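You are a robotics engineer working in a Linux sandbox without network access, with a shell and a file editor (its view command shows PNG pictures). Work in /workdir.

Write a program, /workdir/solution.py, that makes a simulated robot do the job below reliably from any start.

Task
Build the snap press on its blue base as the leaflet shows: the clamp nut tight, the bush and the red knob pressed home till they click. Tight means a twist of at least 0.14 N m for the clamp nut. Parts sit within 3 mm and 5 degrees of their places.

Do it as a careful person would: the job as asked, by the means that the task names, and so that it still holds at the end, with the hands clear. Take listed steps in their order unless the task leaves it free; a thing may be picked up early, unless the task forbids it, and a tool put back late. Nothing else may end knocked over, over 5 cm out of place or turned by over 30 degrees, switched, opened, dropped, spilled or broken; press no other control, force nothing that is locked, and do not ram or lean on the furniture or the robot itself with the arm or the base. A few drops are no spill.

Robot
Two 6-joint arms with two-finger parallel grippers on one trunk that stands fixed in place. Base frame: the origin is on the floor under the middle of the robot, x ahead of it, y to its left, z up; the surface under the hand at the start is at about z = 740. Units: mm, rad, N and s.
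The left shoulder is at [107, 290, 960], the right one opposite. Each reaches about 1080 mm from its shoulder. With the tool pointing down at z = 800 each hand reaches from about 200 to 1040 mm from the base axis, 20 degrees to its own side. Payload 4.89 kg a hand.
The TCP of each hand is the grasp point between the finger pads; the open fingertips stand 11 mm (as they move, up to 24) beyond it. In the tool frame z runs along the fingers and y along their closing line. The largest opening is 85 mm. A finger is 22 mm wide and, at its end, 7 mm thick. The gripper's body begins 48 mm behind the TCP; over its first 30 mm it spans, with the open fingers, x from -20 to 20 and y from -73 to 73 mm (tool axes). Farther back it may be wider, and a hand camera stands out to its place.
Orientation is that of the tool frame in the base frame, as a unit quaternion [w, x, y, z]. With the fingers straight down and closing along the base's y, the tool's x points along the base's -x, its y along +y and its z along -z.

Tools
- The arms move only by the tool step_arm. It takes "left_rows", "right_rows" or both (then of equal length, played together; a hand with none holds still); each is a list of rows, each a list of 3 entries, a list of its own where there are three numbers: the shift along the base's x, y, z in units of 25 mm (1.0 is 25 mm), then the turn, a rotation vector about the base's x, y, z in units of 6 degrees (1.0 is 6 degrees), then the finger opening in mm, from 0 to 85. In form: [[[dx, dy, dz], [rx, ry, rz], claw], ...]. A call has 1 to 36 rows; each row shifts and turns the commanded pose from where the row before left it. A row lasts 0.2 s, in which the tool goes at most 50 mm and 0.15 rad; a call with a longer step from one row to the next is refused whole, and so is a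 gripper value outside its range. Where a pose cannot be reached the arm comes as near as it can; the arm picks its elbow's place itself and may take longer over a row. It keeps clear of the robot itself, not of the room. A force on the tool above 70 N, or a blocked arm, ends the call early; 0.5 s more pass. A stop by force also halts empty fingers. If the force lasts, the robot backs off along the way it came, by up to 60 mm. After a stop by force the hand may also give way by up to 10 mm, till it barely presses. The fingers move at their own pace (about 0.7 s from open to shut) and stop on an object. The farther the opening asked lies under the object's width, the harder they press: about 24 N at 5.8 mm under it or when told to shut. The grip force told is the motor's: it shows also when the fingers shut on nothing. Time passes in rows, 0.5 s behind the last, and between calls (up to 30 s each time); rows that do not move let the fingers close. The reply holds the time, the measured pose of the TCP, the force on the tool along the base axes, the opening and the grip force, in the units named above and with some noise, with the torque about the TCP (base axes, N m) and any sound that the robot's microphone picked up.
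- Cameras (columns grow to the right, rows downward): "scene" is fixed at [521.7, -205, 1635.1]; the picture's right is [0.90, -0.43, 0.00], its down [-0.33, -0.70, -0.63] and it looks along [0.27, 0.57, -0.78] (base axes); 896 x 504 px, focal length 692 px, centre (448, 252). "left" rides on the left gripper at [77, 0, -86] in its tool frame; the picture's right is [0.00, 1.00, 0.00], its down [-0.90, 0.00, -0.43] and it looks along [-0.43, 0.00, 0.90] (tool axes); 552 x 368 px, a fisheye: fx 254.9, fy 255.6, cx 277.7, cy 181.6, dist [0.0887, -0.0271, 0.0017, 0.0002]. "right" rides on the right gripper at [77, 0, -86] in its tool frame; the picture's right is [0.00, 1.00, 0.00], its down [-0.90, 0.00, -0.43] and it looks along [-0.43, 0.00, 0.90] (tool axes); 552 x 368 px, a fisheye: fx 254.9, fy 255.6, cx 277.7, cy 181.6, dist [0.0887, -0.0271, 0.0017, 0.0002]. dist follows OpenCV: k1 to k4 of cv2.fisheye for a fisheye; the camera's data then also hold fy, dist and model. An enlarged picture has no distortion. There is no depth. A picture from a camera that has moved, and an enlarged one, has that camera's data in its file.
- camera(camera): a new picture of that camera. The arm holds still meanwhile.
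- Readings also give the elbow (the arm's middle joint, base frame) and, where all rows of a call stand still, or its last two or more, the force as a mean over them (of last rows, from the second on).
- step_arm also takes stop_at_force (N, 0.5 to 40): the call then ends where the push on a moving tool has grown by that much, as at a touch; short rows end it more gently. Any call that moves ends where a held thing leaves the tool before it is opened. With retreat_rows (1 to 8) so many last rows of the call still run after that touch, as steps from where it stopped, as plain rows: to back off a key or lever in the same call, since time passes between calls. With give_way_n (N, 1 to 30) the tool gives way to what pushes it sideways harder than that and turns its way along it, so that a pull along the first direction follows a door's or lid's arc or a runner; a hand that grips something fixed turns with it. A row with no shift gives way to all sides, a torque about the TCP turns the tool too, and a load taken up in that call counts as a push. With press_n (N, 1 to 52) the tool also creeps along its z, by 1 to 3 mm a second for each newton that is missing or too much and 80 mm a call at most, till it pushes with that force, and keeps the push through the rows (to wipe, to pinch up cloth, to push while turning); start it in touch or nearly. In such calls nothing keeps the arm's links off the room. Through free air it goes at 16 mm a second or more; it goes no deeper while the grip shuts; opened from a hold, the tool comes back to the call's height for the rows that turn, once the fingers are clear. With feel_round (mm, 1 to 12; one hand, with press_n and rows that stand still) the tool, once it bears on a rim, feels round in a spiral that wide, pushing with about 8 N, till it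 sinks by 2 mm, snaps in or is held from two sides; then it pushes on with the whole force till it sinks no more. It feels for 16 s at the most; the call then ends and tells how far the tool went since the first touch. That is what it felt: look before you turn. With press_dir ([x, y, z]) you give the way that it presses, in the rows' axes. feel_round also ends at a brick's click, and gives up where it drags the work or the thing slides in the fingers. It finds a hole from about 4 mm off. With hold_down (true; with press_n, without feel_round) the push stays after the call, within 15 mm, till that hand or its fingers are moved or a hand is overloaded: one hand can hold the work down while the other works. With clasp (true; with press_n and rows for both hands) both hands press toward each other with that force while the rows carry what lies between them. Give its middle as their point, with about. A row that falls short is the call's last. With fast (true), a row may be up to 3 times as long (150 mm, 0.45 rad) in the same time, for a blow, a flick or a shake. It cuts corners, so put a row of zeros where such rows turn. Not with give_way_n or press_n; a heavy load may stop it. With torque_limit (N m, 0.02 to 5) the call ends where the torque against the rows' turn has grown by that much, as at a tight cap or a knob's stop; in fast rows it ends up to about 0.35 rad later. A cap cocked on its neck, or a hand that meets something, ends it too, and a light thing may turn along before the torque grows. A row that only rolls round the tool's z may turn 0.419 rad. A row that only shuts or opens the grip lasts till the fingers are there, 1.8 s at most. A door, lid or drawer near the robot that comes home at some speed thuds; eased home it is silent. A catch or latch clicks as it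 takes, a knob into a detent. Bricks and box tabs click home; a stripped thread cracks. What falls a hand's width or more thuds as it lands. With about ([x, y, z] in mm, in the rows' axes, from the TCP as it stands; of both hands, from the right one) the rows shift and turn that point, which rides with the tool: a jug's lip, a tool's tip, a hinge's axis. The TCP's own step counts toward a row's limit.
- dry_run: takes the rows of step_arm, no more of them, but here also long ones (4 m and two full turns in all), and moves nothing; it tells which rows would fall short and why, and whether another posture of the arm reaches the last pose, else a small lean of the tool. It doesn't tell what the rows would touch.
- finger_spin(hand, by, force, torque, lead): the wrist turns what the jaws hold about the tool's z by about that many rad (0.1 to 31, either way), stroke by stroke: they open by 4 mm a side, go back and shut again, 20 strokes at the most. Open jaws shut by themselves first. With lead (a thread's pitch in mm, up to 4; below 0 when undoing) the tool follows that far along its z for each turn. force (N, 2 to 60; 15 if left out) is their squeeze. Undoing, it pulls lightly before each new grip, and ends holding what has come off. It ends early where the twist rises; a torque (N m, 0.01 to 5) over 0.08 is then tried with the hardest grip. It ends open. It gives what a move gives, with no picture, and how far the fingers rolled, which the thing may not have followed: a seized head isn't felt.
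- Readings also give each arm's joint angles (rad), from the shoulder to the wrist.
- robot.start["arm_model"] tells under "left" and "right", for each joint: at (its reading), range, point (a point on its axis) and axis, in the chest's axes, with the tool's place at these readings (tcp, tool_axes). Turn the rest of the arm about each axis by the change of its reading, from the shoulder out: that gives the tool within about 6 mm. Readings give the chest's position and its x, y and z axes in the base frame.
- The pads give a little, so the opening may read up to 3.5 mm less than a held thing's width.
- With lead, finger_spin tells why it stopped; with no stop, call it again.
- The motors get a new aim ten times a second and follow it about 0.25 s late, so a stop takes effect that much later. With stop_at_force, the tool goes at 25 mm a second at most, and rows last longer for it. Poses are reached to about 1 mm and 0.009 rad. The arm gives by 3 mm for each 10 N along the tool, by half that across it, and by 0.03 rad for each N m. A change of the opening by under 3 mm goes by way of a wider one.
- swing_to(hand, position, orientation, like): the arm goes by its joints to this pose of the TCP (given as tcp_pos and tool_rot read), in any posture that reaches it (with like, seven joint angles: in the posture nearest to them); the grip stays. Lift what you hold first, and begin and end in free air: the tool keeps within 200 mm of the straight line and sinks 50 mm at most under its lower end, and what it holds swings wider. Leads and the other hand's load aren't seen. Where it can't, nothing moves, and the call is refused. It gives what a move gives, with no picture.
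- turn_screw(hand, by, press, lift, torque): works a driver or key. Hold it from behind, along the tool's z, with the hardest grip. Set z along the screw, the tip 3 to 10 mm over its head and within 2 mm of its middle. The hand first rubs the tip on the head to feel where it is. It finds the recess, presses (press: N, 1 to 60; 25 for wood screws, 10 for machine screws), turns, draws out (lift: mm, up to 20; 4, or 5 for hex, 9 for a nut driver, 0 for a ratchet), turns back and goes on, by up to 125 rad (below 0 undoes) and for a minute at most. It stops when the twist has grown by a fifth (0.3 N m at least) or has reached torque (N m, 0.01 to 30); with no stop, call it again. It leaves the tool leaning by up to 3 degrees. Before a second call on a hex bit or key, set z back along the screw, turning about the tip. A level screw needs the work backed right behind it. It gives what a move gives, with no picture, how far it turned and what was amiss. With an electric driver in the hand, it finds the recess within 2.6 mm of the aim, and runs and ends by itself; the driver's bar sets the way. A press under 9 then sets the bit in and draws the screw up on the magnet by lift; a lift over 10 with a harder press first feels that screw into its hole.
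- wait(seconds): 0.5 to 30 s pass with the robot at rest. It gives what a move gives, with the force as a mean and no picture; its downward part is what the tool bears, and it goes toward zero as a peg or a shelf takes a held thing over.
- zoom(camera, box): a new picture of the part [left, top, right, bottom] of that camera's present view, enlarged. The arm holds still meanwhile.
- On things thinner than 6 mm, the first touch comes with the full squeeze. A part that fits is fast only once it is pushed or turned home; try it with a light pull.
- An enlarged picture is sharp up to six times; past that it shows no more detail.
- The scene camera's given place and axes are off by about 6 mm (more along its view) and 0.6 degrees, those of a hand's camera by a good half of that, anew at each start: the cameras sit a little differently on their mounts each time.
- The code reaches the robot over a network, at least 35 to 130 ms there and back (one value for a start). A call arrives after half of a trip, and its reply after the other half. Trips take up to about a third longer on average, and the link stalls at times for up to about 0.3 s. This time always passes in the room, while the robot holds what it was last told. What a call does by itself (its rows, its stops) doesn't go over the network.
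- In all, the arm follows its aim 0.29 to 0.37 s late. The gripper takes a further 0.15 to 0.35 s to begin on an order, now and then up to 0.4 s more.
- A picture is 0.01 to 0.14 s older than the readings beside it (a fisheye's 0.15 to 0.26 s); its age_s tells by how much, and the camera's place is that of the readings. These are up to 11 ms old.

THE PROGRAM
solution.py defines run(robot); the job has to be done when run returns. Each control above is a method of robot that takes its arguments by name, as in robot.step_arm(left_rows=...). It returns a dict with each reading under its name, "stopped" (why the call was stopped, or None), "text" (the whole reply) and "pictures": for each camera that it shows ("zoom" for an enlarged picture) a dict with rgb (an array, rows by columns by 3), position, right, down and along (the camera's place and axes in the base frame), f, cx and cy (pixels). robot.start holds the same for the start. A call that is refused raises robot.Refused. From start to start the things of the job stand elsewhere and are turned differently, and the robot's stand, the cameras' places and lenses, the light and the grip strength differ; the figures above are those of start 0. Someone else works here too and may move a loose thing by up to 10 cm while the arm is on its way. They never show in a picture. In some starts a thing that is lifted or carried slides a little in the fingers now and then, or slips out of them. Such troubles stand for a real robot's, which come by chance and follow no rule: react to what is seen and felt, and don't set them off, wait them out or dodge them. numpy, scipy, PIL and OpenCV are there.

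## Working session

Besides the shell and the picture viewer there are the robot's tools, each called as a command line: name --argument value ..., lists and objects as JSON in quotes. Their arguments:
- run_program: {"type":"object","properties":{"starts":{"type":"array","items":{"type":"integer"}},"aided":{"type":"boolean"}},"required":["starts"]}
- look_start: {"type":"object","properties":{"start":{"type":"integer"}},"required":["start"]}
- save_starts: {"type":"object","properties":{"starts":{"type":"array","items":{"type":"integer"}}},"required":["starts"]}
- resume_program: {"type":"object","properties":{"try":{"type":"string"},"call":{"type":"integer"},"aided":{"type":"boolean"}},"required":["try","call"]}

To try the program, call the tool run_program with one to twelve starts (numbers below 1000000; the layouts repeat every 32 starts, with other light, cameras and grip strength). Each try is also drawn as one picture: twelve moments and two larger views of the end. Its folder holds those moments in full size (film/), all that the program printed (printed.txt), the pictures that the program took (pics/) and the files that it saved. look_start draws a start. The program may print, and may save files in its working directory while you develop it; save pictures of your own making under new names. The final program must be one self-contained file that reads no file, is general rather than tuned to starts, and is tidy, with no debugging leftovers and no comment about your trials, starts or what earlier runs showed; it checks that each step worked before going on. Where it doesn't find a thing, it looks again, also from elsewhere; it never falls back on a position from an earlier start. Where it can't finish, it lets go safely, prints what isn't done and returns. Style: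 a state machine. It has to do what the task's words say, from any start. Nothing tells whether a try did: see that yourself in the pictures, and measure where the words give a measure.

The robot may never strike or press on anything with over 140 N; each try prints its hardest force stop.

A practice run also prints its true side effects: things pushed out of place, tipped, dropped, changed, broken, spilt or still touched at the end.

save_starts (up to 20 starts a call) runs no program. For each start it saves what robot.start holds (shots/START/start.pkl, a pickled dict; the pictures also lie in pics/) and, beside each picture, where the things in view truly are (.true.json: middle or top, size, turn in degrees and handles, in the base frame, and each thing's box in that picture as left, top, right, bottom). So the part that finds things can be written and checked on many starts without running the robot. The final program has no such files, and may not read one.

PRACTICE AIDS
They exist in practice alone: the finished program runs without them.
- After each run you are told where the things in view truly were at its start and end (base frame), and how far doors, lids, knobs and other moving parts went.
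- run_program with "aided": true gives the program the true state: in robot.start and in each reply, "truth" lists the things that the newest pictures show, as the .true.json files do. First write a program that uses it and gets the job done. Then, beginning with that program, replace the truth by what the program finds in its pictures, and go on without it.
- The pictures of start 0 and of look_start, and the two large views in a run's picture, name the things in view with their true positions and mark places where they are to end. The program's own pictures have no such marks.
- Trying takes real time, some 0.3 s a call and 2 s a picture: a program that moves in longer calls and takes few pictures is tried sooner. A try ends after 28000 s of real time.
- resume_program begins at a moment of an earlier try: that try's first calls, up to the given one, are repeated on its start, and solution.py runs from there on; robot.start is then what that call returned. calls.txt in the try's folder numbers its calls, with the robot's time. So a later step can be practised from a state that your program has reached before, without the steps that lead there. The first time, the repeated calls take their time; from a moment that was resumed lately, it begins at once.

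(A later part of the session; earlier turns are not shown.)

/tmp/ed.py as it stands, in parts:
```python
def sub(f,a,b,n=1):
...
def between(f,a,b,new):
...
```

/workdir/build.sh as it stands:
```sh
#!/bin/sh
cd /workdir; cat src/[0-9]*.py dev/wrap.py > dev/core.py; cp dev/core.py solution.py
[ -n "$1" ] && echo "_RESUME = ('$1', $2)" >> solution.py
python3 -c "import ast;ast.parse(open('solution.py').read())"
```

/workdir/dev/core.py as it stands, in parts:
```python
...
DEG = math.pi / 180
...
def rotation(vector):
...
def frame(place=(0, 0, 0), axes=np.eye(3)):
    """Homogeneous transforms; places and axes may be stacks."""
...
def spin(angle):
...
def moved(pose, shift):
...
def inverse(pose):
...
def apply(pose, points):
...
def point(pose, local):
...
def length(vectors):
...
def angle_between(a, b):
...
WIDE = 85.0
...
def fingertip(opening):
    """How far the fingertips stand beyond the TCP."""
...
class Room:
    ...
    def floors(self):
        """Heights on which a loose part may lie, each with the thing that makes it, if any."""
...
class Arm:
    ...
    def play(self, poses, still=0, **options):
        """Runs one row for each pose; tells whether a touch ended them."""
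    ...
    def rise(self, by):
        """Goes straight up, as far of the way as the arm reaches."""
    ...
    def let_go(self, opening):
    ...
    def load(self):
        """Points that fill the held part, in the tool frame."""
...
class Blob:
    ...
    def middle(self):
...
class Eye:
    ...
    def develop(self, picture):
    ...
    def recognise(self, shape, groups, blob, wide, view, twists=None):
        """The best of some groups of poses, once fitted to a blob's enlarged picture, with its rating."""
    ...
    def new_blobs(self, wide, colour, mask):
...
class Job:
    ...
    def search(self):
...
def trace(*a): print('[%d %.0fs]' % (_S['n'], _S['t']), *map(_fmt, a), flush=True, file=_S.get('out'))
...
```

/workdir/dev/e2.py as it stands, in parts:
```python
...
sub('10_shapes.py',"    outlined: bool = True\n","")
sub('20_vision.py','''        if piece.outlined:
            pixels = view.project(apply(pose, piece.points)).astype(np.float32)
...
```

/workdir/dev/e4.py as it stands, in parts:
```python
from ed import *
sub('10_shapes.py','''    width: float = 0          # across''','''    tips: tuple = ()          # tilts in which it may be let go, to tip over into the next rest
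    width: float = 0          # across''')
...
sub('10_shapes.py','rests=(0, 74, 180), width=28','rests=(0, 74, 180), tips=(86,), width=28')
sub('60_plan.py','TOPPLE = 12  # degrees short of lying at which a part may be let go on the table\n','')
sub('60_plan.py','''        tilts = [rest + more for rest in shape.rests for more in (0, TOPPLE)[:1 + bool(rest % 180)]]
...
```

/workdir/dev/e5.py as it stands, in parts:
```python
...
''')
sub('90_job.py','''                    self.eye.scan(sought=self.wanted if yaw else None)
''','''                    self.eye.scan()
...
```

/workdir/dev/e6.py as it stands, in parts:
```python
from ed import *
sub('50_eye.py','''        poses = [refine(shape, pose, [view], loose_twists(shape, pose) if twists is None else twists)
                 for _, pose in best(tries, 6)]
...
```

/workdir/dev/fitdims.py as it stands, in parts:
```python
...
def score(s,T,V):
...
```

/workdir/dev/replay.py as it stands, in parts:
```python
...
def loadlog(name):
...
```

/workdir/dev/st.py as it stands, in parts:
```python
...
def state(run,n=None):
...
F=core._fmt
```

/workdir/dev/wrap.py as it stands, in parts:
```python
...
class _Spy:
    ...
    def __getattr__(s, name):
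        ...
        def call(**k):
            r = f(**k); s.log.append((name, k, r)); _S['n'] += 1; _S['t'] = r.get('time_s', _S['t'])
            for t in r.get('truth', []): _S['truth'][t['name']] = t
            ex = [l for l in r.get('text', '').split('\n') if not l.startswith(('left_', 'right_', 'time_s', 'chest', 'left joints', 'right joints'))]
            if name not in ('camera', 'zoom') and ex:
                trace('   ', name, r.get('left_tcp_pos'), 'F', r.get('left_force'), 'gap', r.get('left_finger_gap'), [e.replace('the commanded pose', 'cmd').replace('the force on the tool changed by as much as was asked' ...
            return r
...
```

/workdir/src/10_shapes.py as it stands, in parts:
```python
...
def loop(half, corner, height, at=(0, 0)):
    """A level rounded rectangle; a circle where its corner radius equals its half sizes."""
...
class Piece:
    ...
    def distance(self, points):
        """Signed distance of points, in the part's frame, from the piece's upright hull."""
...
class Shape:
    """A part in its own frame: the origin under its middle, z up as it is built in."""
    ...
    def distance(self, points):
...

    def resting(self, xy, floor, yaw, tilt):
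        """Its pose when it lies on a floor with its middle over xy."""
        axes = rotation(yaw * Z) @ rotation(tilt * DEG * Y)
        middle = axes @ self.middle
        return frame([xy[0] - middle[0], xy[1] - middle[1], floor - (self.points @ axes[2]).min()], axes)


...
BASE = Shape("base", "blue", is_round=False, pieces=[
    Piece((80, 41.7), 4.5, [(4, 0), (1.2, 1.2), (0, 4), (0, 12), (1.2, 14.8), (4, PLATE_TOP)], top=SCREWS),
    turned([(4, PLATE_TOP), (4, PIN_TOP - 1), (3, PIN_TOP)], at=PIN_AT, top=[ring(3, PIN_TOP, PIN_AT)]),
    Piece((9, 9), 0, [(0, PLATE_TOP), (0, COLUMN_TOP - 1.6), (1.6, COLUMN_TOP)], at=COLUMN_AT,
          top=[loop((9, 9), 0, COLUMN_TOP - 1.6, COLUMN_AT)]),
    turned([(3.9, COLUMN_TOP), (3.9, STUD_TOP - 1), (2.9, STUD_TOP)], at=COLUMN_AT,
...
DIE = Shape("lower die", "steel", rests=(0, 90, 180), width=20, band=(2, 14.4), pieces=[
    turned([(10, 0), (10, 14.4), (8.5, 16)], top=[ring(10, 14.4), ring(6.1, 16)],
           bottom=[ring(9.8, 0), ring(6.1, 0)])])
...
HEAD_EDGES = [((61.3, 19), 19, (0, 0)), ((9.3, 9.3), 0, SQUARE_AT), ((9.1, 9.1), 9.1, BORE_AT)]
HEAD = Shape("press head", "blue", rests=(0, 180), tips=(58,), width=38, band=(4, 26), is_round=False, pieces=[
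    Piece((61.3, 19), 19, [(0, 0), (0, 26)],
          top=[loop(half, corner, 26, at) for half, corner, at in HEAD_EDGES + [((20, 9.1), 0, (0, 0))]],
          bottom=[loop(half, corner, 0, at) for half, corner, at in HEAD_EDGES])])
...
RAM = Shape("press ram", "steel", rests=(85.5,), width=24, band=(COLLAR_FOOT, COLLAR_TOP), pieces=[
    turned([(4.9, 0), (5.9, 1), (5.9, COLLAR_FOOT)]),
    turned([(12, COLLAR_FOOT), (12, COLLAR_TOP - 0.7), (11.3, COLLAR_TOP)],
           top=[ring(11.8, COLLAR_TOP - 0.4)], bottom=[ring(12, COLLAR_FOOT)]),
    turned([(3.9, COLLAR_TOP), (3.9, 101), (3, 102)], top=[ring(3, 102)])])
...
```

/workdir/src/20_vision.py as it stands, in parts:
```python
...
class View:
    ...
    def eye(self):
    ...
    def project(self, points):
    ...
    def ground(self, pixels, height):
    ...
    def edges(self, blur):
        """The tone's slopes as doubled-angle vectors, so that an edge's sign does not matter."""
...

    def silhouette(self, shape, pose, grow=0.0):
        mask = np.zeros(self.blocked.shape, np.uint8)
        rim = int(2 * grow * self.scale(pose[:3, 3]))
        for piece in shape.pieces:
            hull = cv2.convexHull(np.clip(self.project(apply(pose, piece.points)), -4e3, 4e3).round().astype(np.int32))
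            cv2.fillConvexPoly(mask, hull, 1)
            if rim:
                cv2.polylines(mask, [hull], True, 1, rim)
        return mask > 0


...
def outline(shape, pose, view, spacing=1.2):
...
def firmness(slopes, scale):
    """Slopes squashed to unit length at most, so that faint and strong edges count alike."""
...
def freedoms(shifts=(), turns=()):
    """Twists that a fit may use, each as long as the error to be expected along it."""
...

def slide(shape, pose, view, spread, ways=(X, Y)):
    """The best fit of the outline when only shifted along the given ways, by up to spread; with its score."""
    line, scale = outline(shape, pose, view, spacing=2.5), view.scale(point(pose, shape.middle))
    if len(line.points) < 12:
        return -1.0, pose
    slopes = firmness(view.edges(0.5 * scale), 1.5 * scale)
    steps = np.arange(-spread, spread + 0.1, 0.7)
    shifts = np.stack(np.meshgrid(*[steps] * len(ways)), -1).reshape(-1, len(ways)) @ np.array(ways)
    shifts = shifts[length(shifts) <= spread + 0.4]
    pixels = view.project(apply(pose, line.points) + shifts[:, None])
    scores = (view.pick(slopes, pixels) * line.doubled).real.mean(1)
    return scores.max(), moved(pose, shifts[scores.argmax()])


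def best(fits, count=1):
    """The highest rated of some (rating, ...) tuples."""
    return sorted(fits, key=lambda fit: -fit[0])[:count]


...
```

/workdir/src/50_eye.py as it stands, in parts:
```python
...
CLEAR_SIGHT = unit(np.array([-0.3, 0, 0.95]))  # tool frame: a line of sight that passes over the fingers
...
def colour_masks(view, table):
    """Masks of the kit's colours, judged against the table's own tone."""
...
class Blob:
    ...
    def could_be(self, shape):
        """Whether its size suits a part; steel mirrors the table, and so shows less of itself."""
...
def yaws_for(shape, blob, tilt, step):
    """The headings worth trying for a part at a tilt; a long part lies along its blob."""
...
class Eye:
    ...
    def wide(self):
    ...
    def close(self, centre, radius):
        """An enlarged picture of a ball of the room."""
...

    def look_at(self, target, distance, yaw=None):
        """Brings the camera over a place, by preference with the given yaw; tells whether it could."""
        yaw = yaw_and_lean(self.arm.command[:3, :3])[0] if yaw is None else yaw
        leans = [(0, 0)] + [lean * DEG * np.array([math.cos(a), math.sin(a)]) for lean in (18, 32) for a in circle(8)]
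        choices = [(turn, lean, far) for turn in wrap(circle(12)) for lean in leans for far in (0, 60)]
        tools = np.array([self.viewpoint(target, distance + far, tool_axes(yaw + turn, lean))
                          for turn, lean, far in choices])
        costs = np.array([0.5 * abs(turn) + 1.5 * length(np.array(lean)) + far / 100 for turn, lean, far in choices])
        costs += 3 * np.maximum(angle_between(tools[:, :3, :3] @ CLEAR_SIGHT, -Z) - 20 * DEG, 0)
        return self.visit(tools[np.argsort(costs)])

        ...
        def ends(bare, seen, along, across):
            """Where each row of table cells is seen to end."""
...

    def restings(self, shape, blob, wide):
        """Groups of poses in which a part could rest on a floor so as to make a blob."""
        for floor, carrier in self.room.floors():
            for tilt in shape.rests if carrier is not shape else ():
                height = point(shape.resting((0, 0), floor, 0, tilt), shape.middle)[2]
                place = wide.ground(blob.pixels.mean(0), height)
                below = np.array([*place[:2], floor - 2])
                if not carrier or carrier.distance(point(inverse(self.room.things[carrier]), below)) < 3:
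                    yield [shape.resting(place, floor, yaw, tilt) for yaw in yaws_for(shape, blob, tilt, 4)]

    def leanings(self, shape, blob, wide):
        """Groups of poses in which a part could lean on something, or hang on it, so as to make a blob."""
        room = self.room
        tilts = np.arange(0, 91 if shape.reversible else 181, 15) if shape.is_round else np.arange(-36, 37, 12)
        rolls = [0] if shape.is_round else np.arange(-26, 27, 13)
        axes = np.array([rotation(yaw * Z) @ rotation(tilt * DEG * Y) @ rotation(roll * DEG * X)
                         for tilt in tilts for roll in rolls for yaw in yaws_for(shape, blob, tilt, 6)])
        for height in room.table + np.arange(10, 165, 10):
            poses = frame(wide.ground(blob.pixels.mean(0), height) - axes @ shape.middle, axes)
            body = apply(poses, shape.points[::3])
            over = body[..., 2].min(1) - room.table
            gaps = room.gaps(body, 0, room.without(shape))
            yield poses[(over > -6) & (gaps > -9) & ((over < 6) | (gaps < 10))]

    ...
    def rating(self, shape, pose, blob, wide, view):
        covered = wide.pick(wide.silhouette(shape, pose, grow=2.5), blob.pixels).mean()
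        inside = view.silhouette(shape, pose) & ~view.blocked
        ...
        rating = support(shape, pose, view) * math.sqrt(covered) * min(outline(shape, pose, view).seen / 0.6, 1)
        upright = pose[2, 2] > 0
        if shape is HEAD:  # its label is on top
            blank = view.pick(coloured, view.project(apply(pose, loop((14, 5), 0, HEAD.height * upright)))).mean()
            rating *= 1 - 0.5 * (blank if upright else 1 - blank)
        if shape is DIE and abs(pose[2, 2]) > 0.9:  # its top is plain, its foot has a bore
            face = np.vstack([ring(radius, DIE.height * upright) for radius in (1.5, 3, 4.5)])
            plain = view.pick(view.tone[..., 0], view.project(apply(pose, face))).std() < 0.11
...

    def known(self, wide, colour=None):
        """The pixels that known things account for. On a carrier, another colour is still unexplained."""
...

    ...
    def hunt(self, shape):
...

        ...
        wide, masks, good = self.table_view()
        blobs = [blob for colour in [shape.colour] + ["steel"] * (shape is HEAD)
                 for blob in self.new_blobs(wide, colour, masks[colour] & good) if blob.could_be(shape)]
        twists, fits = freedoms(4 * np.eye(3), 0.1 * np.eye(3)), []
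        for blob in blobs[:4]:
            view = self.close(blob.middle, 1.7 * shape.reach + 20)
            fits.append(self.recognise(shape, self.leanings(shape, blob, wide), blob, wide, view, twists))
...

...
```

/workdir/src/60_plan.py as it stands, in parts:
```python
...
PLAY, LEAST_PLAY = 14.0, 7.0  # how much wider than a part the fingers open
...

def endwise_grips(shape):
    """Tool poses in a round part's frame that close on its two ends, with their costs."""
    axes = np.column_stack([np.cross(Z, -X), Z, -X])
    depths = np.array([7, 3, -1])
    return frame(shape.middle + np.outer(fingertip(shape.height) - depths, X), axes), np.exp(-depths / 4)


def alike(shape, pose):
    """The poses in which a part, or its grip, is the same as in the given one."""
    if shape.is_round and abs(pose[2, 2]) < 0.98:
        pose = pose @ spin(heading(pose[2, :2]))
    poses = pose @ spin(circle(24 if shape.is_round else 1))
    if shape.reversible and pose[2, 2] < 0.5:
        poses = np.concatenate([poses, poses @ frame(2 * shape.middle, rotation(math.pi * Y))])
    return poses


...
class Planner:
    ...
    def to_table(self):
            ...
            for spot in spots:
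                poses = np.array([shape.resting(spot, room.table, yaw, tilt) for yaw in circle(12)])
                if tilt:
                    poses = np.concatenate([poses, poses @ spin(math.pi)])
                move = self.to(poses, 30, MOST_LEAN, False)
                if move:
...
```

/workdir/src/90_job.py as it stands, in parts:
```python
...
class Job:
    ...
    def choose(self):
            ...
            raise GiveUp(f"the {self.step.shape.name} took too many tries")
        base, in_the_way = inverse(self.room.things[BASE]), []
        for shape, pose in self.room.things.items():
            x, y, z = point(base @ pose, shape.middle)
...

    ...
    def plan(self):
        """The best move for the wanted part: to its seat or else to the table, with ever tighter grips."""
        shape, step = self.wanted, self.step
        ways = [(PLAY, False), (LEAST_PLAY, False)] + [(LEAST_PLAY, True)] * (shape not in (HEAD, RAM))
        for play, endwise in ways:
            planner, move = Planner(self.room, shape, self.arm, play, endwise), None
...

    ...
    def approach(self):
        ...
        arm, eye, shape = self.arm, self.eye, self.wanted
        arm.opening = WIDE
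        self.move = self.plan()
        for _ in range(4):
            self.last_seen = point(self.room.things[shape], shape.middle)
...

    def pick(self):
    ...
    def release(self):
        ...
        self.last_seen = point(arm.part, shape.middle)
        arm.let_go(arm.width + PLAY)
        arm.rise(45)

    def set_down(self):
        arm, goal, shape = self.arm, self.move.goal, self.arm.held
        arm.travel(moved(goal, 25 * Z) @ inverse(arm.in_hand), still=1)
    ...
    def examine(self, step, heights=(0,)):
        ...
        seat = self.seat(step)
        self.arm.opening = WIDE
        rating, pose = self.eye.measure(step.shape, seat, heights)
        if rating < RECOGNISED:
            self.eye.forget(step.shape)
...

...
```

```bash
cd /workdir; grep -v "step_arm" runs/030_start38/trace.txt | sed -n '/accept column spacer/,$p' | cut -c1-200 | head -70; grep TRUTH runs/030_start38/trace.txt; ls runs/030_start38 runs/030_start38/pics | head -40
```

```text
[102 211s] == accept column spacer
[102 211s] == choose column spacer
[102 211s] == approach press head
[102 211s] plan press head 14.00 False pick <768.2 263.9 766.8 t179.9 y-149> goal <676.8 354.6 802.6 t0.0 y90> True place <676.9 338.6 829.0 t180.0 y90>
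[104 218s] confirm press head <755.8 254.8 740.3 t0.1 y-148> 0.85 [ 1.27 -0.76 -0.22]
[105 218s] plan press head 14.00 False pick <769.5 263.2 766.6 t179.9 y-148> goal <676.8 354.6 802.6 t0.0 y90> True place <676.9 338.6 829.0 t180.0 y90>
[105 218s] == pick press head
[117 234s] == fit press head
[118 236s] SETBACK the press head left the fingers
[118 236s] == recover press head
[121 240s] == review press head
[121 240s] == choose press head
[121 240s] == search press head
[124 242s] identify blue [776.27 306.52 752.58] 3437.91 press head <776.3 314.7 766.6 t180.0 y-138> 0.27
[127 247s] identify blue [774.75 309.52 752.58] 3356.69 press head <789.2 315.3 766.6 t180.0 y-138> 0.27
[130 254s] identify blue [778.69 306.33 752.58] 4121.27 press head <778.6 314.1 766.5 t180.0 y-138> 0.28
[133 261s] identify blue [760.61 287.67 752.58] 2324.41 press head <768.6 301.8 766.6 t180.0 y42> 0.23
[136 268s] identify blue [772.81 308.42 752.58] 2982.94 press head <783.7 310.7 766.6 t180.0 y42> 0.28
[143 285s] identify blue [780.92 307.71 752.58] 5140.32 press head <781.0 313.2 766.6 t180.0 y-138> 0.28
[144 285s] identify blue [926.41 129.67 752.58] 704.21 press head <923.8 140.6 766.6 t180.0 y-35> 0.09
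[147 299s] identify blue [773.16 316.17 752.58] 5763.98 press head <776.7 315.4 766.6 t180.0 y42> 0.22
[150 311s] identify blue [779.79 304.06 752.58] 5823.25 press head <783.1 309.6 766.5 t180.0 y42> 0.29
[153 322s] identify blue [748.1  288.37 752.58] 1199.08 press head <756.7 303.4 766.6 t180.0 y-139> 0.20
[156 334s] identify blue [785.48 310.58 752.58] 3091.32 press head <790.5 313.4 766.6 t180.0 y46> 0.17
[163 352s] identify blue [780.99 310.63 752.58] 4163.49 press head <776.9 314.2 766.6 t180.0 y42> 0.30
[165 352s] hunt blue [781.03 310.66 752.58] 4175.95 press head <777.7 312.9 746.2 t9.2 y-139> 0.18
[166 352s] hunt steel [953.83 107.4  752.58] 3026.46 press head <929.1 143.4 768.2 t25.9 y133> 0.12
[167 352s] hunt steel [645.44 340.71 752.58] 229.74 press head <672.1 354.4 797.9 t30.5 y-81> 0.16
[168 352s] hunt steel [770.53 322.08 752.58] 178.01 press head <779.8 313.7 746.3 t11.5 y-139> 0.18
[171 480s] identify blue [778.87 312.61 752.58] 4115.25 press head <775.1 316.0 766.6 t180.0 y42> 0.29
[173 480s] hunt blue [778.87 312.53 752.58] 4102.19 press head <782.6 309.1 737.0 t0.9 y42> 0.16
[174 480s] hunt steel [957.63 114.71 752.58] 2299.34 press head <904.0 157.7 779.9 t41.2 y138> 0.17
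[175 480s] hunt steel [645.16 345.7  752.58] 197.26 press head <672.7 359.8 791.5 t44.2 y72> 0.17
[178 579s] identify blue [785.07 314.74 752.58] 3462.65 press head <779.9 314.4 766.6 t180.0 y43> 0.33
[180 579s] hunt blue [784.72 314.5  752.58] 3533.08 press head <779.0 309.9 733.9 t3.8 y41> 0.18
[181 579s] hunt steel [769.12 320.15 752.58] 242.03 press head <778.9 309.9 734.0 t3.3 y41> 0.18
[182 579s] hunt steel [629.17 505.75 752.58] 195.98 press head None 0.00
[183 579s] hunt steel [644.83 339.7  752.58] 185.68 press head <687.7 370.4 781.6 t45.9 y65> 0.27
[186 707s] identify blue [780.78 307.8  752.58] 4766.13 press head <779.7 310.3 766.6 t180.0 y42> 0.35
[188 707s] hunt blue [780.8  307.82 752.58] 4774.75 press head <781.9 307.1 744.1 t20.5 y-139> 0.20
[189 707s] hunt steel [772.02 320.22 752.58] 436.69 press head <757.5 337.4 749.1 t27.0 y-136> 0.28
[190 707s] hunt steel [897.96 130.05 752.58] 306.81 press head <859.7 191.4 779.9 t37.1 y-47> 0.15
[191 707s] hunt steel [646.37 339.83 752.58] 227.13 press head <663.6 371.9 811.4 t28.1 y95> 0.17
[194 835s] identify blue [756.79 290.7  752.58] 2032.53 press head <766.5 308.8 766.6 t180.0 y42> 0.41
[196 835s] hunt blue [756.71 290.75 752.58] 2033.51 press head <767.0 309.0 735.9 t1.4 y42> 0.17
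[197 835s] hunt steel [973.21 125.19 752.58] 309.86 press head <920.3 158.6 780.6 t38.3 y-22> 0.18
[198 835s] hunt steel [620.63  70.63 752.58] 162.24 press head None 0.00
[199 835s] hunt steel [729.06  77.98 752.58] 150.86 press head None 0.00
[202 964s] identify blue [779.02 305.21 752.58] 4868.68 press head <783.5 309.5 766.6 t180.0 y42> 0.38
[204 964s] hunt blue [779.01 305.26 752.58] 4880.93 press head <780.8 314.5 745.4 t7.1 y49> 0.19
[205 964s] hunt steel [221.86 329.05 752.58] 2989.39 press head None 0.00
[206 964s] hunt steel [775.19 321.01 752.58] 636.01 press head <747.7 323.7 780.2 t32.7 y28> 0.21
[207 964s] hunt steel [247.43 507.56 752.58] 590.68 press head None 0.00
[210 1094s] identify blue [776.36 304.48 752.58] 4439.15 press head <782.2 314.5 766.6 t180.0 y42> 0.28
[212 1094s] hunt blue [776.36 304.47 752.58] 4449.47 press head <672.8 300.8 861.3 t38.9 y22> 0.35
[213 1094s] hunt steel [192.37 198.62 752.58] 887.81 press head None 0.00
[214 1094s] hunt steel [236.85 245.73 752.58] 666.68 press head None 0.00
[215 1094s] hunt steel [248.1  216.45 752.58] 510.41 press head None 0.00
[219 1224s] hunt steel [639.58 522.01 752.58] 805.31 press head None 0.00
[226 1265s] hunt steel [609.31 565.51 752.58] 729.67 press head None 0.00
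[230 1301s] hunt steel [626.37  75.91 752.58] 119.00 press head None 0.00
[233 1336s] identify blue [776.65 309.2  752.58] 3428.26 press head <791.6 308.5 766.6 t180.0 y42> 0.28
[235 1336s] hunt blue [776.58 309.13 752.58] 3431.29 press head <665.1 367.4 828.8 t28.5 y-120> 0.23
[236 1336s] hunt steel [226.47 416.69 752.58] 5750.37 press head None 0.00
[237 1336s] hunt steel [231.15 585.76 752.58] 4043.96 press head None 0.00
[238 1336s] hunt steel [778.   318.66 752.58] 766.65 press head <733.8 352.4 779.5 t36.1 y9> 0.23
[242 1466s] hunt steel [211.57 269.66 752.58] 3703.09 press head None 0.00
[243 1466s] hunt steel [192.96 431.05 752.58] 460.79 press head None 0.00
[244 1466s] hunt steel [649.6  379.92 752.58] 155.94 press head <623.0 377.5 748.0 t14.9 y106> 0.10
[245 1466s] hunt steel [250.59 385.85 752.58] 118.37 press head None 0.00
[347 2919s] TRUTH [('die', [677.0, 397.0, 764.0], 0), ('spacer', [677.0, 312.0, 779.0], 0), ('head', [779.0, 313.0, 759.0], 90), ('spring', [456.0, 300.0, 755.0], 0), ('ram', [604.0, 529.0, 795.0], 0), ('nut', [565.0, 332.0, 748.0], 0), ('bush', [581.0, 220.0, 754.0], 0), ('knob', [745.0, 497.0, 755.0], 0), ('block', [624.0, 544.0, 757.0], 0)]
runs/030_start38:
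calls.txt
film
film.png
log.pkl
pics
printed.txt
solution.py
state102.pkl
state121.pkl
state52.pkl
state78.pkl
trace.txt

runs/030_start38/pics:
000_left.json
000_left.png
000_right.json
000_right.png
000_scene.json
000_scene.png
004_left.json
004_left.png
006_left.json
006_left.png
007_zoom.json
007_zoom.png
010_zoom.json
010_zoom.png
012_zoom.json
012_zoom.png
015_zoom.json
015_zoom.png
017_zoom.json
017_zoom.png
020_zoom.json
020_zoom.png
023_zoom.json
023_zoom.png
025_zoom.json
```

View /workdir/runs/030_start38/film.png

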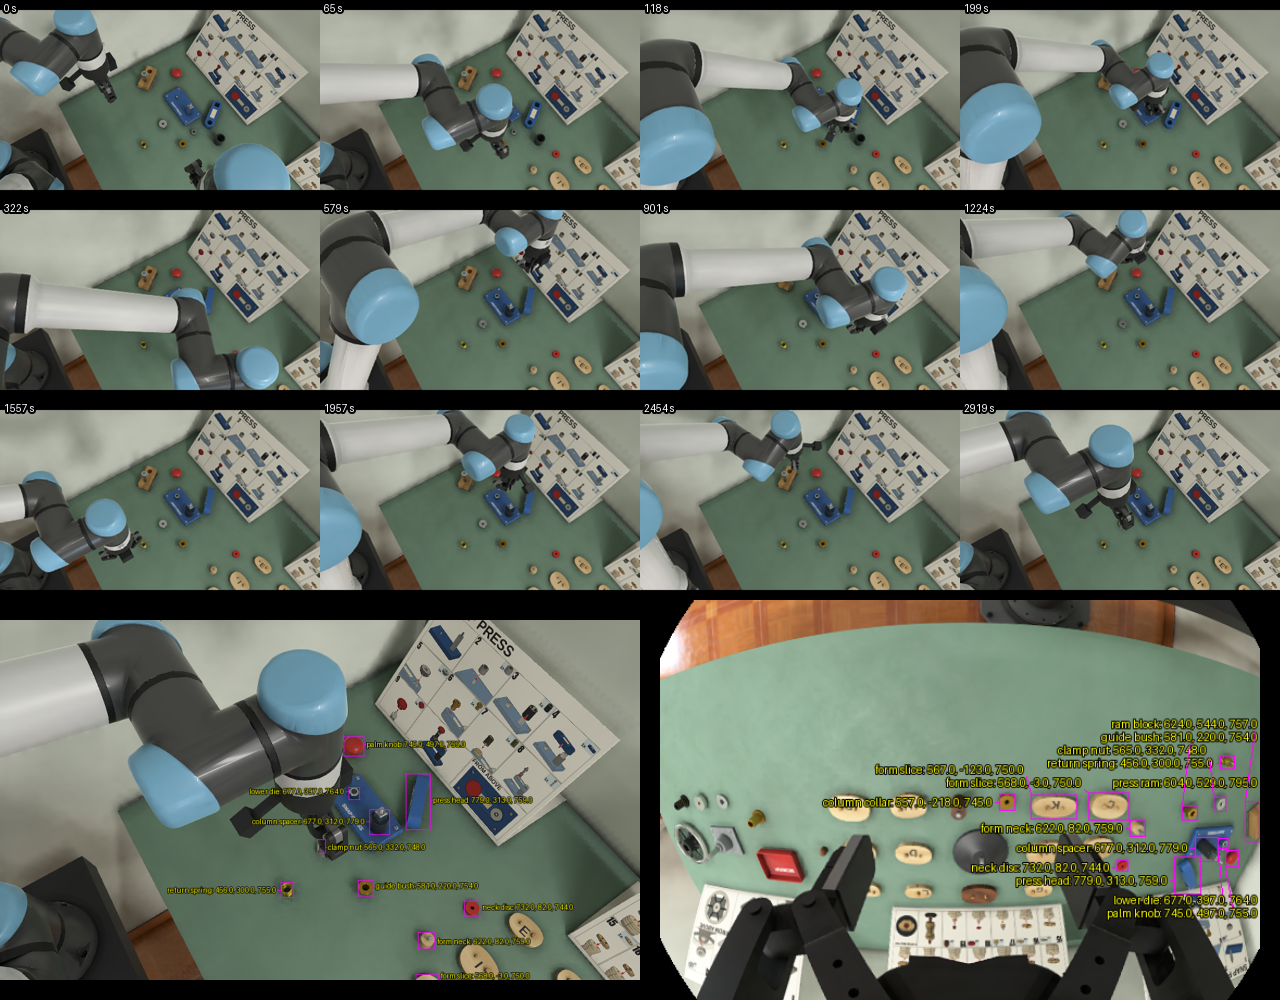

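```bash
cd /workdir && cat dev/ed.py dev/st.py dev/t8.py dev/t10.py dev/t11.py dev/replay.py; nproc
```

```text
def sub(f,a,b,n=1):
    f='/workdir/src/'+f
    s=open(f).read(); assert a in s,(f,a); open(f,'w').write(s.replace(a,b,n))
def between(f,a,b,new):
    f='/workdir/src/'+f
    s=open(f).read(); i=s.index(a); j=s.index(b,i) if b else len(s); open(f,'w').write(s[:i]+new+s[j:])
import sys; sys.path.insert(0,'/workdir/dev')
import core,glob
from core import *
def state(run,n=None):
    fs=sorted(glob.glob('/workdir/runs/%s/state*.pkl'%run),key=lambda f:int(f.split('state')[-1][:-4]))
    f=[f for f in fs if n is None or int(f.split('state')[-1][:-4])<=n][-1]
    core._S['spy']=None
    job=Job.__new__(Job); job.__dict__=core._U(open(f,'rb')).load(); return job
F=core._fmt
from replay import *
import core; from core import *
log=loadlog('025_start9')
from st import state
job=state('025_start9',42); eye=job.eye; arm=job.arm
ims=[]
for i in (26,34,39,42):
    while log[i][0]!='camera': i-=1
    j=i
    while log[j][0]!='step_arm': j-=1
    arm.reply=log[j][2]
    w=eye.develop(log[i][2]['pictures']['left'])
    m=colour_masks(w,eye.table_tone)
    u,v=w.project(np.array([730,326,770.])).astype(int)
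    im=w.rgb.copy(); im2=im.copy(); im2[m['gold']]=(255,0,255); im2[m['wood']]=(0,255,255)
    k=eye.known(w,'gold'); im2[k]=im2[k]//2
    sl=np.s_[max(v-40,0):max(v-40,0)+80,max(u-40,0):max(u-40,0)+80]
    ims.append(np.vstack([im[sl],im2[sl]]))
    print(i,u,v,[(b.middle,b.area) for b in find_blobs(w,'gold',m['gold']&~k,752)][:4])
cv2.imwrite('/tmp/a.png',cv2.resize(np.hstack(ims),None,fx=3,fy=3,interpolation=cv2.INTER_NEAREST)[...,::-1])
import re,sys,pickle
from st import *
for d in sorted(glob.glob('/workdir/runs/02[4-7]_*')):
    log=pickle.load(open(d+'/log.pkl','rb')); job=state(d.split('/')[-1]); eye,arm=job.eye,job.arm; arm.held=DIE
    out=[]
    for l in open(d+'/trace.txt'):
        m=re.match(r'\[(\d+) \d+s\] (identify \w+ \[.*?\] [\d.]+|confirm) lower die <(\S+) (\S+) (\S+) t0\.\d .*?> ([\d.]+)',l)
        if not m or float(m[6])<0.6: continue
        i=j=int(m[1])
        while 'left_tcp_pos' not in log[j][2]: j-=1
        arm.reply=log[j][2]; p=dict(log[i][2]['pictures']['zoom']); p['rgb']=cv2.imdecode(np.frombuffer(p['rgb'],np.uint8),1)
        v=eye.develop(p); pose=frame([float(m[k]) for k in (3,4,5)])
        pts=np.vstack([ring(r,16) for r in (1.5,3,4.5)])
        t=v.pick(v.tone[...,0],v.project(apply(pose,pts))); o=v.pick(v.tone[...,0],v.project(apply(pose,ring(7.4,16))))
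        tl=[t['tilt'] for t in log[j][2].get('truth',[]) if t['name']=='lower die']
        out.append('%s:%.3f/%.2f'%(tl[0] if tl else '?',t.std(),np.median(t)-np.median(o)))
    print(d[-10:],*out)
from st import *
import pickle
d='/workdir/runs/027_start4'
log=pickle.load(open(d+'/log.pkl','rb')); job=state('027_start4',75); eye,arm=job.eye,job.arm
def pic(i):
    p=dict(list(log[i][2]['pictures'].values())[0]); p['rgb']=cv2.imdecode(np.frombuffer(p['rgb'],np.uint8),1); return p
for w,z,at in ((77,80,(658,202)),(188,192,(518,404))):
    while log[w][0]!='camera': w-=1
    j=w
    while 'left_tcp_pos' not in log[j][2]: j-=1
    arm.reply=log[j][2]; wide=eye.develop(pic(w)); view=eye.develop(pic(z))
    bl=min(find_blobs(wide,'steel',colour_masks(wide,eye.table_tone)['steel'],752),key=lambda b:length(b.middle[:2]-at))
    for t in (0,90,180):
        r,p=eye.recognise(DIE,(t,),bl,wide,view); print(t,round(r,2),F(p))
import sys,pickle,glob,numpy as np,cv2
sys.path.insert(0,'/workdir/dev')
def loadlog(name):
    f=glob.glob('/workdir/runs/%s*/log.pkl'%name)[0]; log=pickle.load(open(f,'rb'))
    for _,_,r in log:
        for p in r.get('pictures',{}).values():
            if isinstance(p['rgb'],bytes): p['rgb']=cv2.imdecode(np.frombuffer(p['rgb'],np.uint8),1)
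    return log
class End(BaseException): pass
class Fake:
    replay=True
    class Refused(Exception): pass
    def __init__(s,log,upto=10**9): s.log=log; s.start=log[0][2]; s.i=0; s.upto=upto
    def __getattr__(s,name):
        def call(**k):
            s.i+=1
            if s.i>=min(len(s.log),s.upto): raise End('end')
            n,kk,r=s.log[s.i]
            if n!=name: raise End(f'diverged at {s.i}: {name} vs {n}')
            return r
        return call
if __name__=='__main__':
    import core
    try: core.run(Fake(loadlog(sys.argv[1]),int(sys.argv[2]) if len(sys.argv)>2 else 10**9))
    except End as e: print(e)
2
```

```bash
cd /workdir && python3 - <<'EOF'
from PIL import Image
ims=[Image.open(f'runs/030_start38/pics/{n}_zoom.png').resize((400,400)) for n in (124,127,130,143,163,178)]
W=Image.new('RGB',(1200,800))
for i,m in enumerate(ims): W.paste(m,(400*(i%3),400*(i//3)))
W.save('/tmp/side.png')
EOF
```

```text
Traceback (most recent call last):
  File "<stdin>", line 2, in <module>
FileNotFoundError: [Errno 2] No such file or directory: 'runs/030_start38/pics/130_zoom.png'
```

View /tmp/side.png

```text
The path /tmp/side.png does not exist. Please provide a valid path.
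```

```bash
cd /workdir/dev && cat > pz.py <<'EOF'
import sys; from replay import *
log=loadlog(sys.argv[1]); ims=[cv2.resize(list(log[int(n)][2]['pictures'].values())[0]['rgb'],(360,360)) for n in sys.argv[2:]]
while len(ims)%3: ims.append(ims[0]*0)
cv2.imwrite('/tmp/a.png',np.vstack([np.hstack(ims[i:i+3]) for i in range(0,len(ims),3)])[...,::-1])
EOF
python3 pz.py 030_start38 124 127 130 143 163 178
```

```text
(no output)
```

View /tmp/a.png

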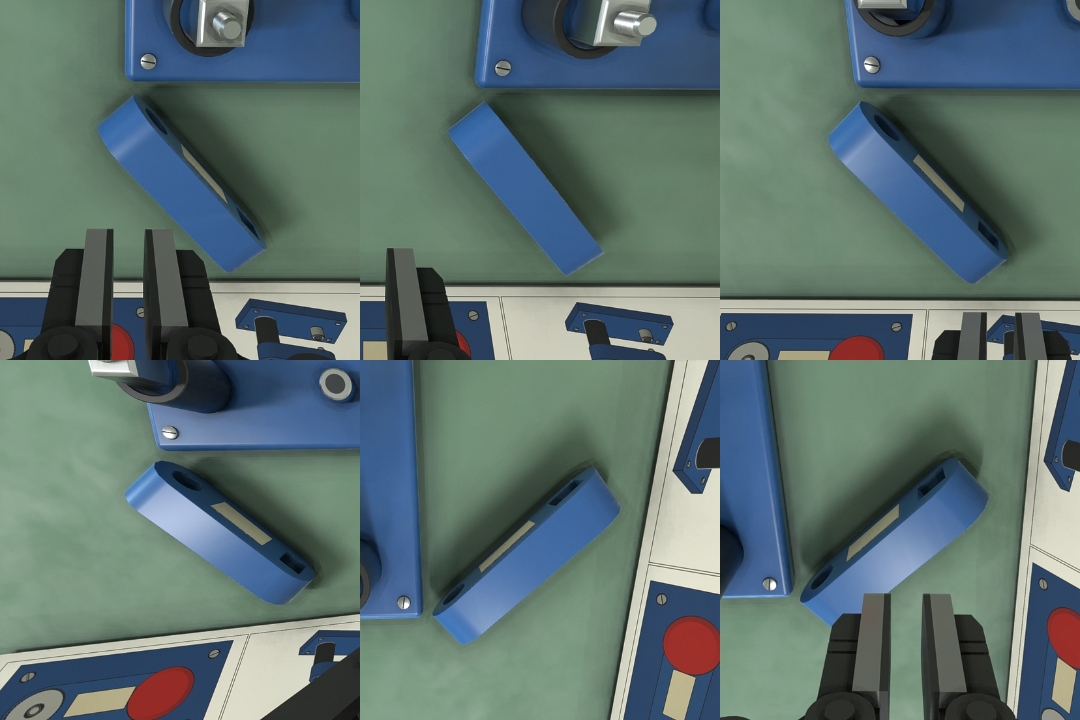

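```bash
cd /workdir/dev && cat > e7.py <<'EOF'
from ed import *
# shapes
sub('10_shapes.py','''    def resting(self, xy, floor, yaw, tilt):
        """Its pose when it lies on a floor with its middle over xy."""
        axes = rotation(yaw * Z) @ rotation(tilt * DEG * Y)
''','''    def hinges(self, tilt):
        """The axes about which it may be tilted that far. A long part rests on its sides, not on its ends."""
        if self.is_round or not tilt % 180:
            return [Y]
        return [X, -X] + [Y, -Y] * (tilt in self.tips)

    def resting(self, xy, floor, yaw, tilt, hinge):
        """Its pose when it lies on a floor with its middle over xy."""
        axes = rotation(yaw * Z) @ rotation(tilt * DEG * hinge)
''')
sub('10_shapes.py','''HEAD = Shape("press head", "blue", rests=(0, 180), tips=(58,), width=38, band=(4, 26), is_round=False, pieces=[''',
'''HEAD = Shape("press head", "blue", rests=(0, 90, 180), tips=(44, 58), width=38, band=(4, 26), is_round=False, pieces=[''')
# eye
between('50_eye.py','    def restings(','    def leanings(','''    def restings(self, shape, blob, wide):
        """Groups of poses in which a part could rest on a floor so as to make a blob."""
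        attitudes = [(tilt, hinge) for tilt in shape.rests for hinge in shape.hinges(tilt)]
        for floor, carrier in self.room.floors():
            for tilt, hinge in attitudes if carrier is not shape else ():
                height = point(shape.resting((0, 0), floor, 0, tilt, hinge), shape.middle)[2]
                place = wide.ground(blob.pixels.mean(0), height)
                below = np.array([*place[:2], floor - 2])
                if not carrier or carrier.distance(point(inverse(self.room.things[carrier]), below)) < 3:
                    yield [shape.resting(place, floor, yaw, tilt, hinge) for yaw in yaws_for(shape, blob, tilt, 4)]

''')
sub('50_eye.py','''        upright = pose[2, 2] > 0
        if shape is HEAD:  # its label is on top
            blank = view.pick(coloured, view.project(apply(pose, loop((14, 5), 0, HEAD.height * upright)))).mean()
            rating *= 1 - 0.5 * (blank if upright else 1 - blank)
        if shape is DIE and abs(pose[2, 2]) > 0.9:  # its top is plain, its foot has a bore
''','''        if shape is HEAD:
            rating *= 0.5 + 0.5 * self.label_agrees(pose, view)
        if shape is DIE and abs(pose[2, 2]) > 0.9:  # its top is plain, its foot has a bore
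            upright = pose[2, 2] > 0
''')
sub('50_eye.py','''    def known(self''','''    def label_agrees(self, pose, view):
        """How well the head's visible face bears its pose out: the top has a label, the bottom is plain blue."""
        over = point(inverse(pose), view.eye) - HEAD.middle
        if abs(over[2]) < HEAD.height / 2 + 0.15 * length(over):
            return 1.0
        label = apply(pose, loop((14, 5), 0, HEAD.height * (over[2] > 0)))
        blue = view.pick(colour_masks(view, self.table_tone)["blue"], view.project(label)).mean()
        return 1 - blue if over[2] > 0 else blue

    def find_label(self):
        """Looks aslant at the head, as it lies on its side, to tell its top from its bottom."""
        pose = self.room.things[HEAD]
        centre = point(pose, HEAD.middle)
        if self.look_at(centre, 220, face=pose[:3, 2]):
            agrees = self.label_agrees(pose, self.close(centre, HEAD.reach + 14))
            trace("label", pose, agrees)
            if agrees < 0.5:
                self.room.things[HEAD] = HEAD.upside_down(pose)

    def known(self''')
sub('10_shapes.py','''    def hinges(self''','''    def upside_down(self, pose):
        return pose @ frame(2 * self.middle, rotation(math.pi * Y))

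    def hinges(self''')
sub('60_plan.py','poses @ frame(2 * shape.middle, rotation(math.pi * Y))','shape.upside_down(poses)')
sub('50_eye.py','''    def look_at(self, target, distance, yaw=None):
        """Brings the camera over a place, by preference with the given yaw; tells whether it could."""
''','''    def look_at(self, target, distance, yaw=None, face=None):
        """Brings the camera over a place, or aslant to an upright face there; tells whether it could."""
''')
sub('50_eye.py','''        costs += 3 * np.maximum(angle_between(tools[:, :3, :3] @ CLEAR_SIGHT, -Z) - 20 * DEG, 0)
''','''        sights = tools[:, :3, :3] @ CLEAR_SIGHT
        awry = angle_between(sights, -Z) - 20 * DEG if face is None else 1.2 - 2 * np.abs(sights @ face)
        costs += 3 * np.maximum(awry, 0)
''')
# plan
between('60_plan.py','def endwise_grips','def alike','''def endwise_grips(shape):
    """Tool poses in a part's frame that close on its top and its bottom, with their costs."""
    depths = np.array([7, 3, -1]) if shape.is_round else np.array([-6, -9])  # of the fingertips, past its axis
    axes = np.column_stack([np.cross(Z, -X), Z, -X])
    tools = frame(shape.middle + np.outer(fingertip(shape.height) - depths, X), axes)
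    costs = np.exp((depths.min() - depths) / 4)
    if shape.is_round:
        return tools, costs
    return np.concatenate([spin(side * math.pi / 2) @ tools for side in (1, -1)]), np.tile(costs, 2)


''')
sub('60_plan.py','''                poses = np.array([shape.resting(spot, room.table, yaw, tilt) for yaw in circle(12)])
                if tilt:
                    poses = np.concatenate([poses, poses @ spin(math.pi)])
''','''                poses = np.array([shape.resting(spot, room.table, yaw, tilt, hinge)
                                  for yaw in circle(12) for hinge in shape.hinges(tilt)])
                if tilt and shape.is_round:
                    poses = np.concatenate([poses, poses @ spin(math.pi)])
''')
# job
sub('90_job.py','''        ways = [(PLAY, False), (LEAST_PLAY, False)] + [(LEAST_PLAY, True)] * (shape not in (HEAD, RAM))
''','''        ways = [(PLAY, False), (LEAST_PLAY, False)] + [(PLAY, True), (LEAST_PLAY, True)] * (shape is not RAM)
''')
sub('90_job.py','''        arm.opening = WIDE
        self.move = self.plan()
''','''        if shape is HEAD and abs(self.room.things[HEAD][2, 2]) < 0.3:
            eye.find_label()
        self.move = self.plan()
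''')
sub('90_job.py','''        base, in_the_way = inverse(self.room.things[BASE]), []
''','''        self.arm.opening = WIDE
        base, in_the_way = inverse(self.room.things[BASE]), []
''')
sub('90_job.py','''        arm.let_go(arm.width + PLAY)
        arm.rise(45)
''','''        arm.let_go(arm.width + PLAY)
        if abs(arm.command[2, 1]) > 0.4:  # the part leans on the lower finger, and is eased off it
            arm.play(moved(arm.command, np.outer(np.arange(-4, -33, -4), arm.command[:3, 2])))
        arm.rise(45)
''')
# faster slide
between('20_vision.py','def slide(','def best(','''def slide(shape, pose, view, spread, ways=(X, Y)):
    """The best fit of the outline when only shifted along the given ways, by up to spread; with its score."""
    line, scale = outline(shape, pose, view, spacing=2.5), view.scale(point(pose, shape.middle))
    if len(line.points) < 12:
        return -1.0, pose
    steps = np.arange(-spread, spread + 0.1, max(0.7, spread / 18))
    shifts = np.stack(np.meshgrid(*[steps] * len(ways)), -1).reshape(-1, len(ways))
    shifts = shifts[length(shifts) <= spread + 0.4]
    flows = np.array([view.project(apply(pose, line.points) + way) - line.pixels for way in ways])
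    pixels = np.float32(line.pixels) + np.tensordot(np.float32(shifts), np.float32(flows), 1)
    scores = (view.pick(view.firm_edges(scale), pixels) @ np.complex64(line.doubled)).real / len(line.points)
    return scores.max(), moved(pose, shifts[scores.argmax()] @ np.array(ways))


''')
EOF
python3 e7.py; grep -n "firmness\|self.slopes" ../src/*.py
```

```text
../src/20_vision.py:22:        self.slopes = {}
../src/20_vision.py:79:        if blur not in self.slopes:
../src/20_vision.py:82:            self.slopes[blur] = ((dx + 1j * dy) ** 2).sum(-1).astype(np.complex64)
../src/20_vision.py:83:        return self.slopes[blur]
../src/20_vision.py:148:def firmness(slopes, scale):
../src/20_vision.py:166:    clear = (firmness(sampled[rows, best + 1], scale) * line.doubled).real * (peaks[rows, best] > 0)
```

```bash
cd /workdir/dev && cat > e8.py <<'EOF'
from ed import *
sub('20_vision.py','''        self.slopes = {}
''','''        self.slopes, self.firm_slopes = {}, {}
''')
sub('20_vision.py','''    def silhouette(self''','''    def firm_edges(self, scale):
        """Blurred edges, all of about the same weight, for a coarse search."""
        scale = round(5 * scale) / 5 or scale
        if scale not in self.firm_slopes:
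            self.firm_slopes[scale] = firmness(self.edges(0.5 * scale), 1.5 * scale).astype(np.complex64)
        return self.firm_slopes[scale]

    def silhouette(self''')
EOF
python3 e8.py; cd ..; ./build.sh; cd dev; cat > t14.py <<'EOF'
from st import *
import pickle,time,cProfile,pstats
d='/workdir/runs/030_start38'
log=pickle.load(open(d+'/log.pkl','rb')); job=state('030_start38',121); eye,arm=job.eye,job.arm
eye.lens.firm_slopes={}
def pic(i):
    p=dict(list(log[i][2]['pictures'].values())[0]); p['rgb']=cv2.imdecode(np.frombuffer(p['rgb'],np.uint8),1); return p
def views(z):
    w=z
    while log[w][0]!='camera': w-=1
    j=w
    while 'left_tcp_pos' not in log[j][2]: j-=1
    arm.reply=log[j][2]; return eye.develop(pic(w)),eye.develop(pic(z))
for z in (124,127,130,133,136,143,147,150,156,163,178):
    wide,view=views(z)
    bl=min(eye.new_blobs(wide,'blue',colour_masks(wide,eye.table_tone)['blue']),key=lambda b:length(b.middle[:2]-(779,313)))
    t=time.time(); r,p=eye.recognise(HEAD,eye.restings(HEAD,bl,wide),bl,wide,view); print(z,round(r,2),F(p),p[:3,2].round(2),point(p,HEAD.middle),round(eye.label_agrees(p,view),2),round(time.time()-t,1))
wide,view=views(165)
bl=min(eye.new_blobs(wide,'blue',colour_masks(wide,eye.table_tone)['blue']),key=lambda b:length(b.middle[:2]-(779,313)))
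print([len(g) for g in eye.leanings(HEAD,bl,wide)])
pr=cProfile.Profile(); pr.enable()
r,p=eye.recognise(HEAD,eye.leanings(HEAD,bl,wide),bl,wide,view,freedoms(4*np.eye(3),0.1*np.eye(3))); print(r,F(p))
pr.disable(); pstats.Stats(pr).sort_stats('cumtime').print_stats(14)
EOF
python3 t14.py | cut -c1-150
```

```text
124 0.83 <787.2 303.5 759.5 t90.0 y-138> [-0.67  0.74 -0.  ] [778.49 313.14 759.49] 1.0 2.2
127 0.89 <787.4 303.7 759.6 t90.0 y-138> [-0.67  0.74 -0.  ] [778.68 313.34 759.57] 1.0 1.6
130 0.78 <787.9 303.2 759.5 t90.0 y-138> [-0.67  0.74 -0.  ] [779.19 312.85 759.49] 1.0 2.3
133 0.22 <756.4 311.0 759.6 t90.0 y42> [ 0.67 -0.75  0.  ] [765.06 301.34 759.56] 0.5 1.4
136 0.84 <786.5 303.3 759.6 t90.0 y-138> [-0.67  0.74 -0.  ] [777.84 312.98 759.59] 1.0 1.8
143 0.7 <788.0 303.3 759.5 t90.0 y-138> [-0.67  0.74 -0.  ] [779.25 312.97 759.47] 1.0 2.7
147 0.7 <786.1 302.9 759.5 t90.0 y-138> [-0.67  0.74  0.  ] [777.35 312.51 759.51] 1.0 2.0
150 0.58 <788.1 303.6 759.5 t90.0 y-138> [-0.67  0.74 -0.  ] [779.38 313.31 759.48] 1.0 1.9
156 0.69 <787.3 304.3 759.5 t90.0 y-138> [-0.67  0.75 -0.  ] [778.67 313.98 759.53] 1.0 2.1
163 0.8 <787.6 303.6 759.5 t90.0 y-138> [-0.67  0.74 -0.  ] [778.95 313.25 759.51] 1.0 2.4
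178 0.77 <788.0 303.3 759.5 t90.0 y-138> [-0.67  0.74 -0.  ] [779.32 312.99 759.51] 1.0 2.2
[18, 116, 224, 235, 236, 15, 0, 0, 0, 0, 0, 0, 0, 0, 0, 0]
0.17742937975783277 <779.6 314.5 745.9 t9.5 y-139>
         1371356 function calls (1371260 primitive calls) in 13.642 seconds

   Ordered by: cumulative time
   List reduced from 240 to 14 due to restriction <14>

   ncalls  tottime  percall  cumtime  percall filename:lineno(function)
        1    0.017    0.017   13.642   13.642 /workdir/dev/core.py:995(recognise)
      844    0.708    0.001   12.798    0.015 /workdir/dev/core.py:446(slide)
     1754    2.865    0.002    6.036    0.003 /workdir/dev/core.py:305(pick)
      898    0.844    0.001    5.424    0.006 /workdir/dev/core.py:361(outline)
     1814    0.005    0.000    2.318    0.001 {method 'clip' of 'numpy.ndarray' objects}
    30694    0.050    0.000    1.459    0.000 /workdir/dev/core.py:61(length)
    48242    1.330    0.000    1.330    0.000 {method 'reduce' of 'numpy.ufunc' objects}
     1042    0.014    0.000    1.222    0.001 /workdir/dev/core.py:163(distance)
     3880    1.039    0.000    1.146    0.000 /workdir/dev/core.py:131(distance)
     4490    0.377    0.000    1.108    0.000 /workdir/dev/core.py:336(resample)
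```

```bash
cd /workdir/dev && cat > e9.py <<'EOF'
from ed import *
sub('50_eye.py','''        blobs = [blob for colour in [shape.colour] + ["steel"] * (shape is HEAD)
                 for blob in self.new_blobs(wide, colour, masks[colour] & good) if blob.could_be(shape)]
''','''        blobs = self.new_blobs(wide, shape.colour, masks[shape.colour] & good)
        if shape is HEAD:
            blobs += self.new_blobs(wide, "steel", masks["steel"] & wide.silhouette(BASE, self.room.things[BASE], 15))
''')
sub('50_eye.py','''        for blob in blobs[:4]:
''','''        for blob in [blob for blob in blobs if blob.could_be(shape)][:3]:
''')
s=open('wrap.py').read()
s=s.replace("            r = f(**k);","            if _time.process_time() > 1800: raise RuntimeError('cpu guard')\n            r = f(**k);")
open('wrap.py','w').write(s)
EOF
python3 e9.py; cd ..; ./build.sh; cd dev; cat > t15.py <<'EOF'
from st import *
job=state('030_start38',121); room=job.room; job.wanted=HEAD
room.things[HEAD]=HEAD.resting((779,313),room.table,-138*DEG,90,X); print(F(room.things[HEAD]),room.things[HEAD][:3,2])
for i in range(3):
    m=job.plan()
    if m is None or m.to_seat: break
    g=m.goal; t=g@inverse(m.in_hand); print('closing',t[:3,1],'along',t[:3,2])
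    break
room.things[HEAD]=HEAD.resting((779,313),room.table,-138*DEG,180,Y); m=job.plan()
EOF
python3 t15.py; cd ..; ./build.sh 030_start38 121
```

```text
<787.7 303.3 759.6 t90.0 y-138> [-0.67  0.74  0.  ]
[0 0s] plan press head 14.00 True pick <779.0 313.0 789.1 t180.0 y-138> goal <472.3 429.2 753.8 t44.0 y150> False place <466.2 418.7 783.6 t134.0 y150>
closing [0.35 0.6  0.72] along [ 0.36  0.62 -0.69]
[0 0s] plan press head 14.00 False pick <767.1 302.3 766.0 t180.0 y-138> goal <476.8 437.1 766.6 t180.0 y30> False place <463.0 429.1 766.0 t180.0 y-150>
```

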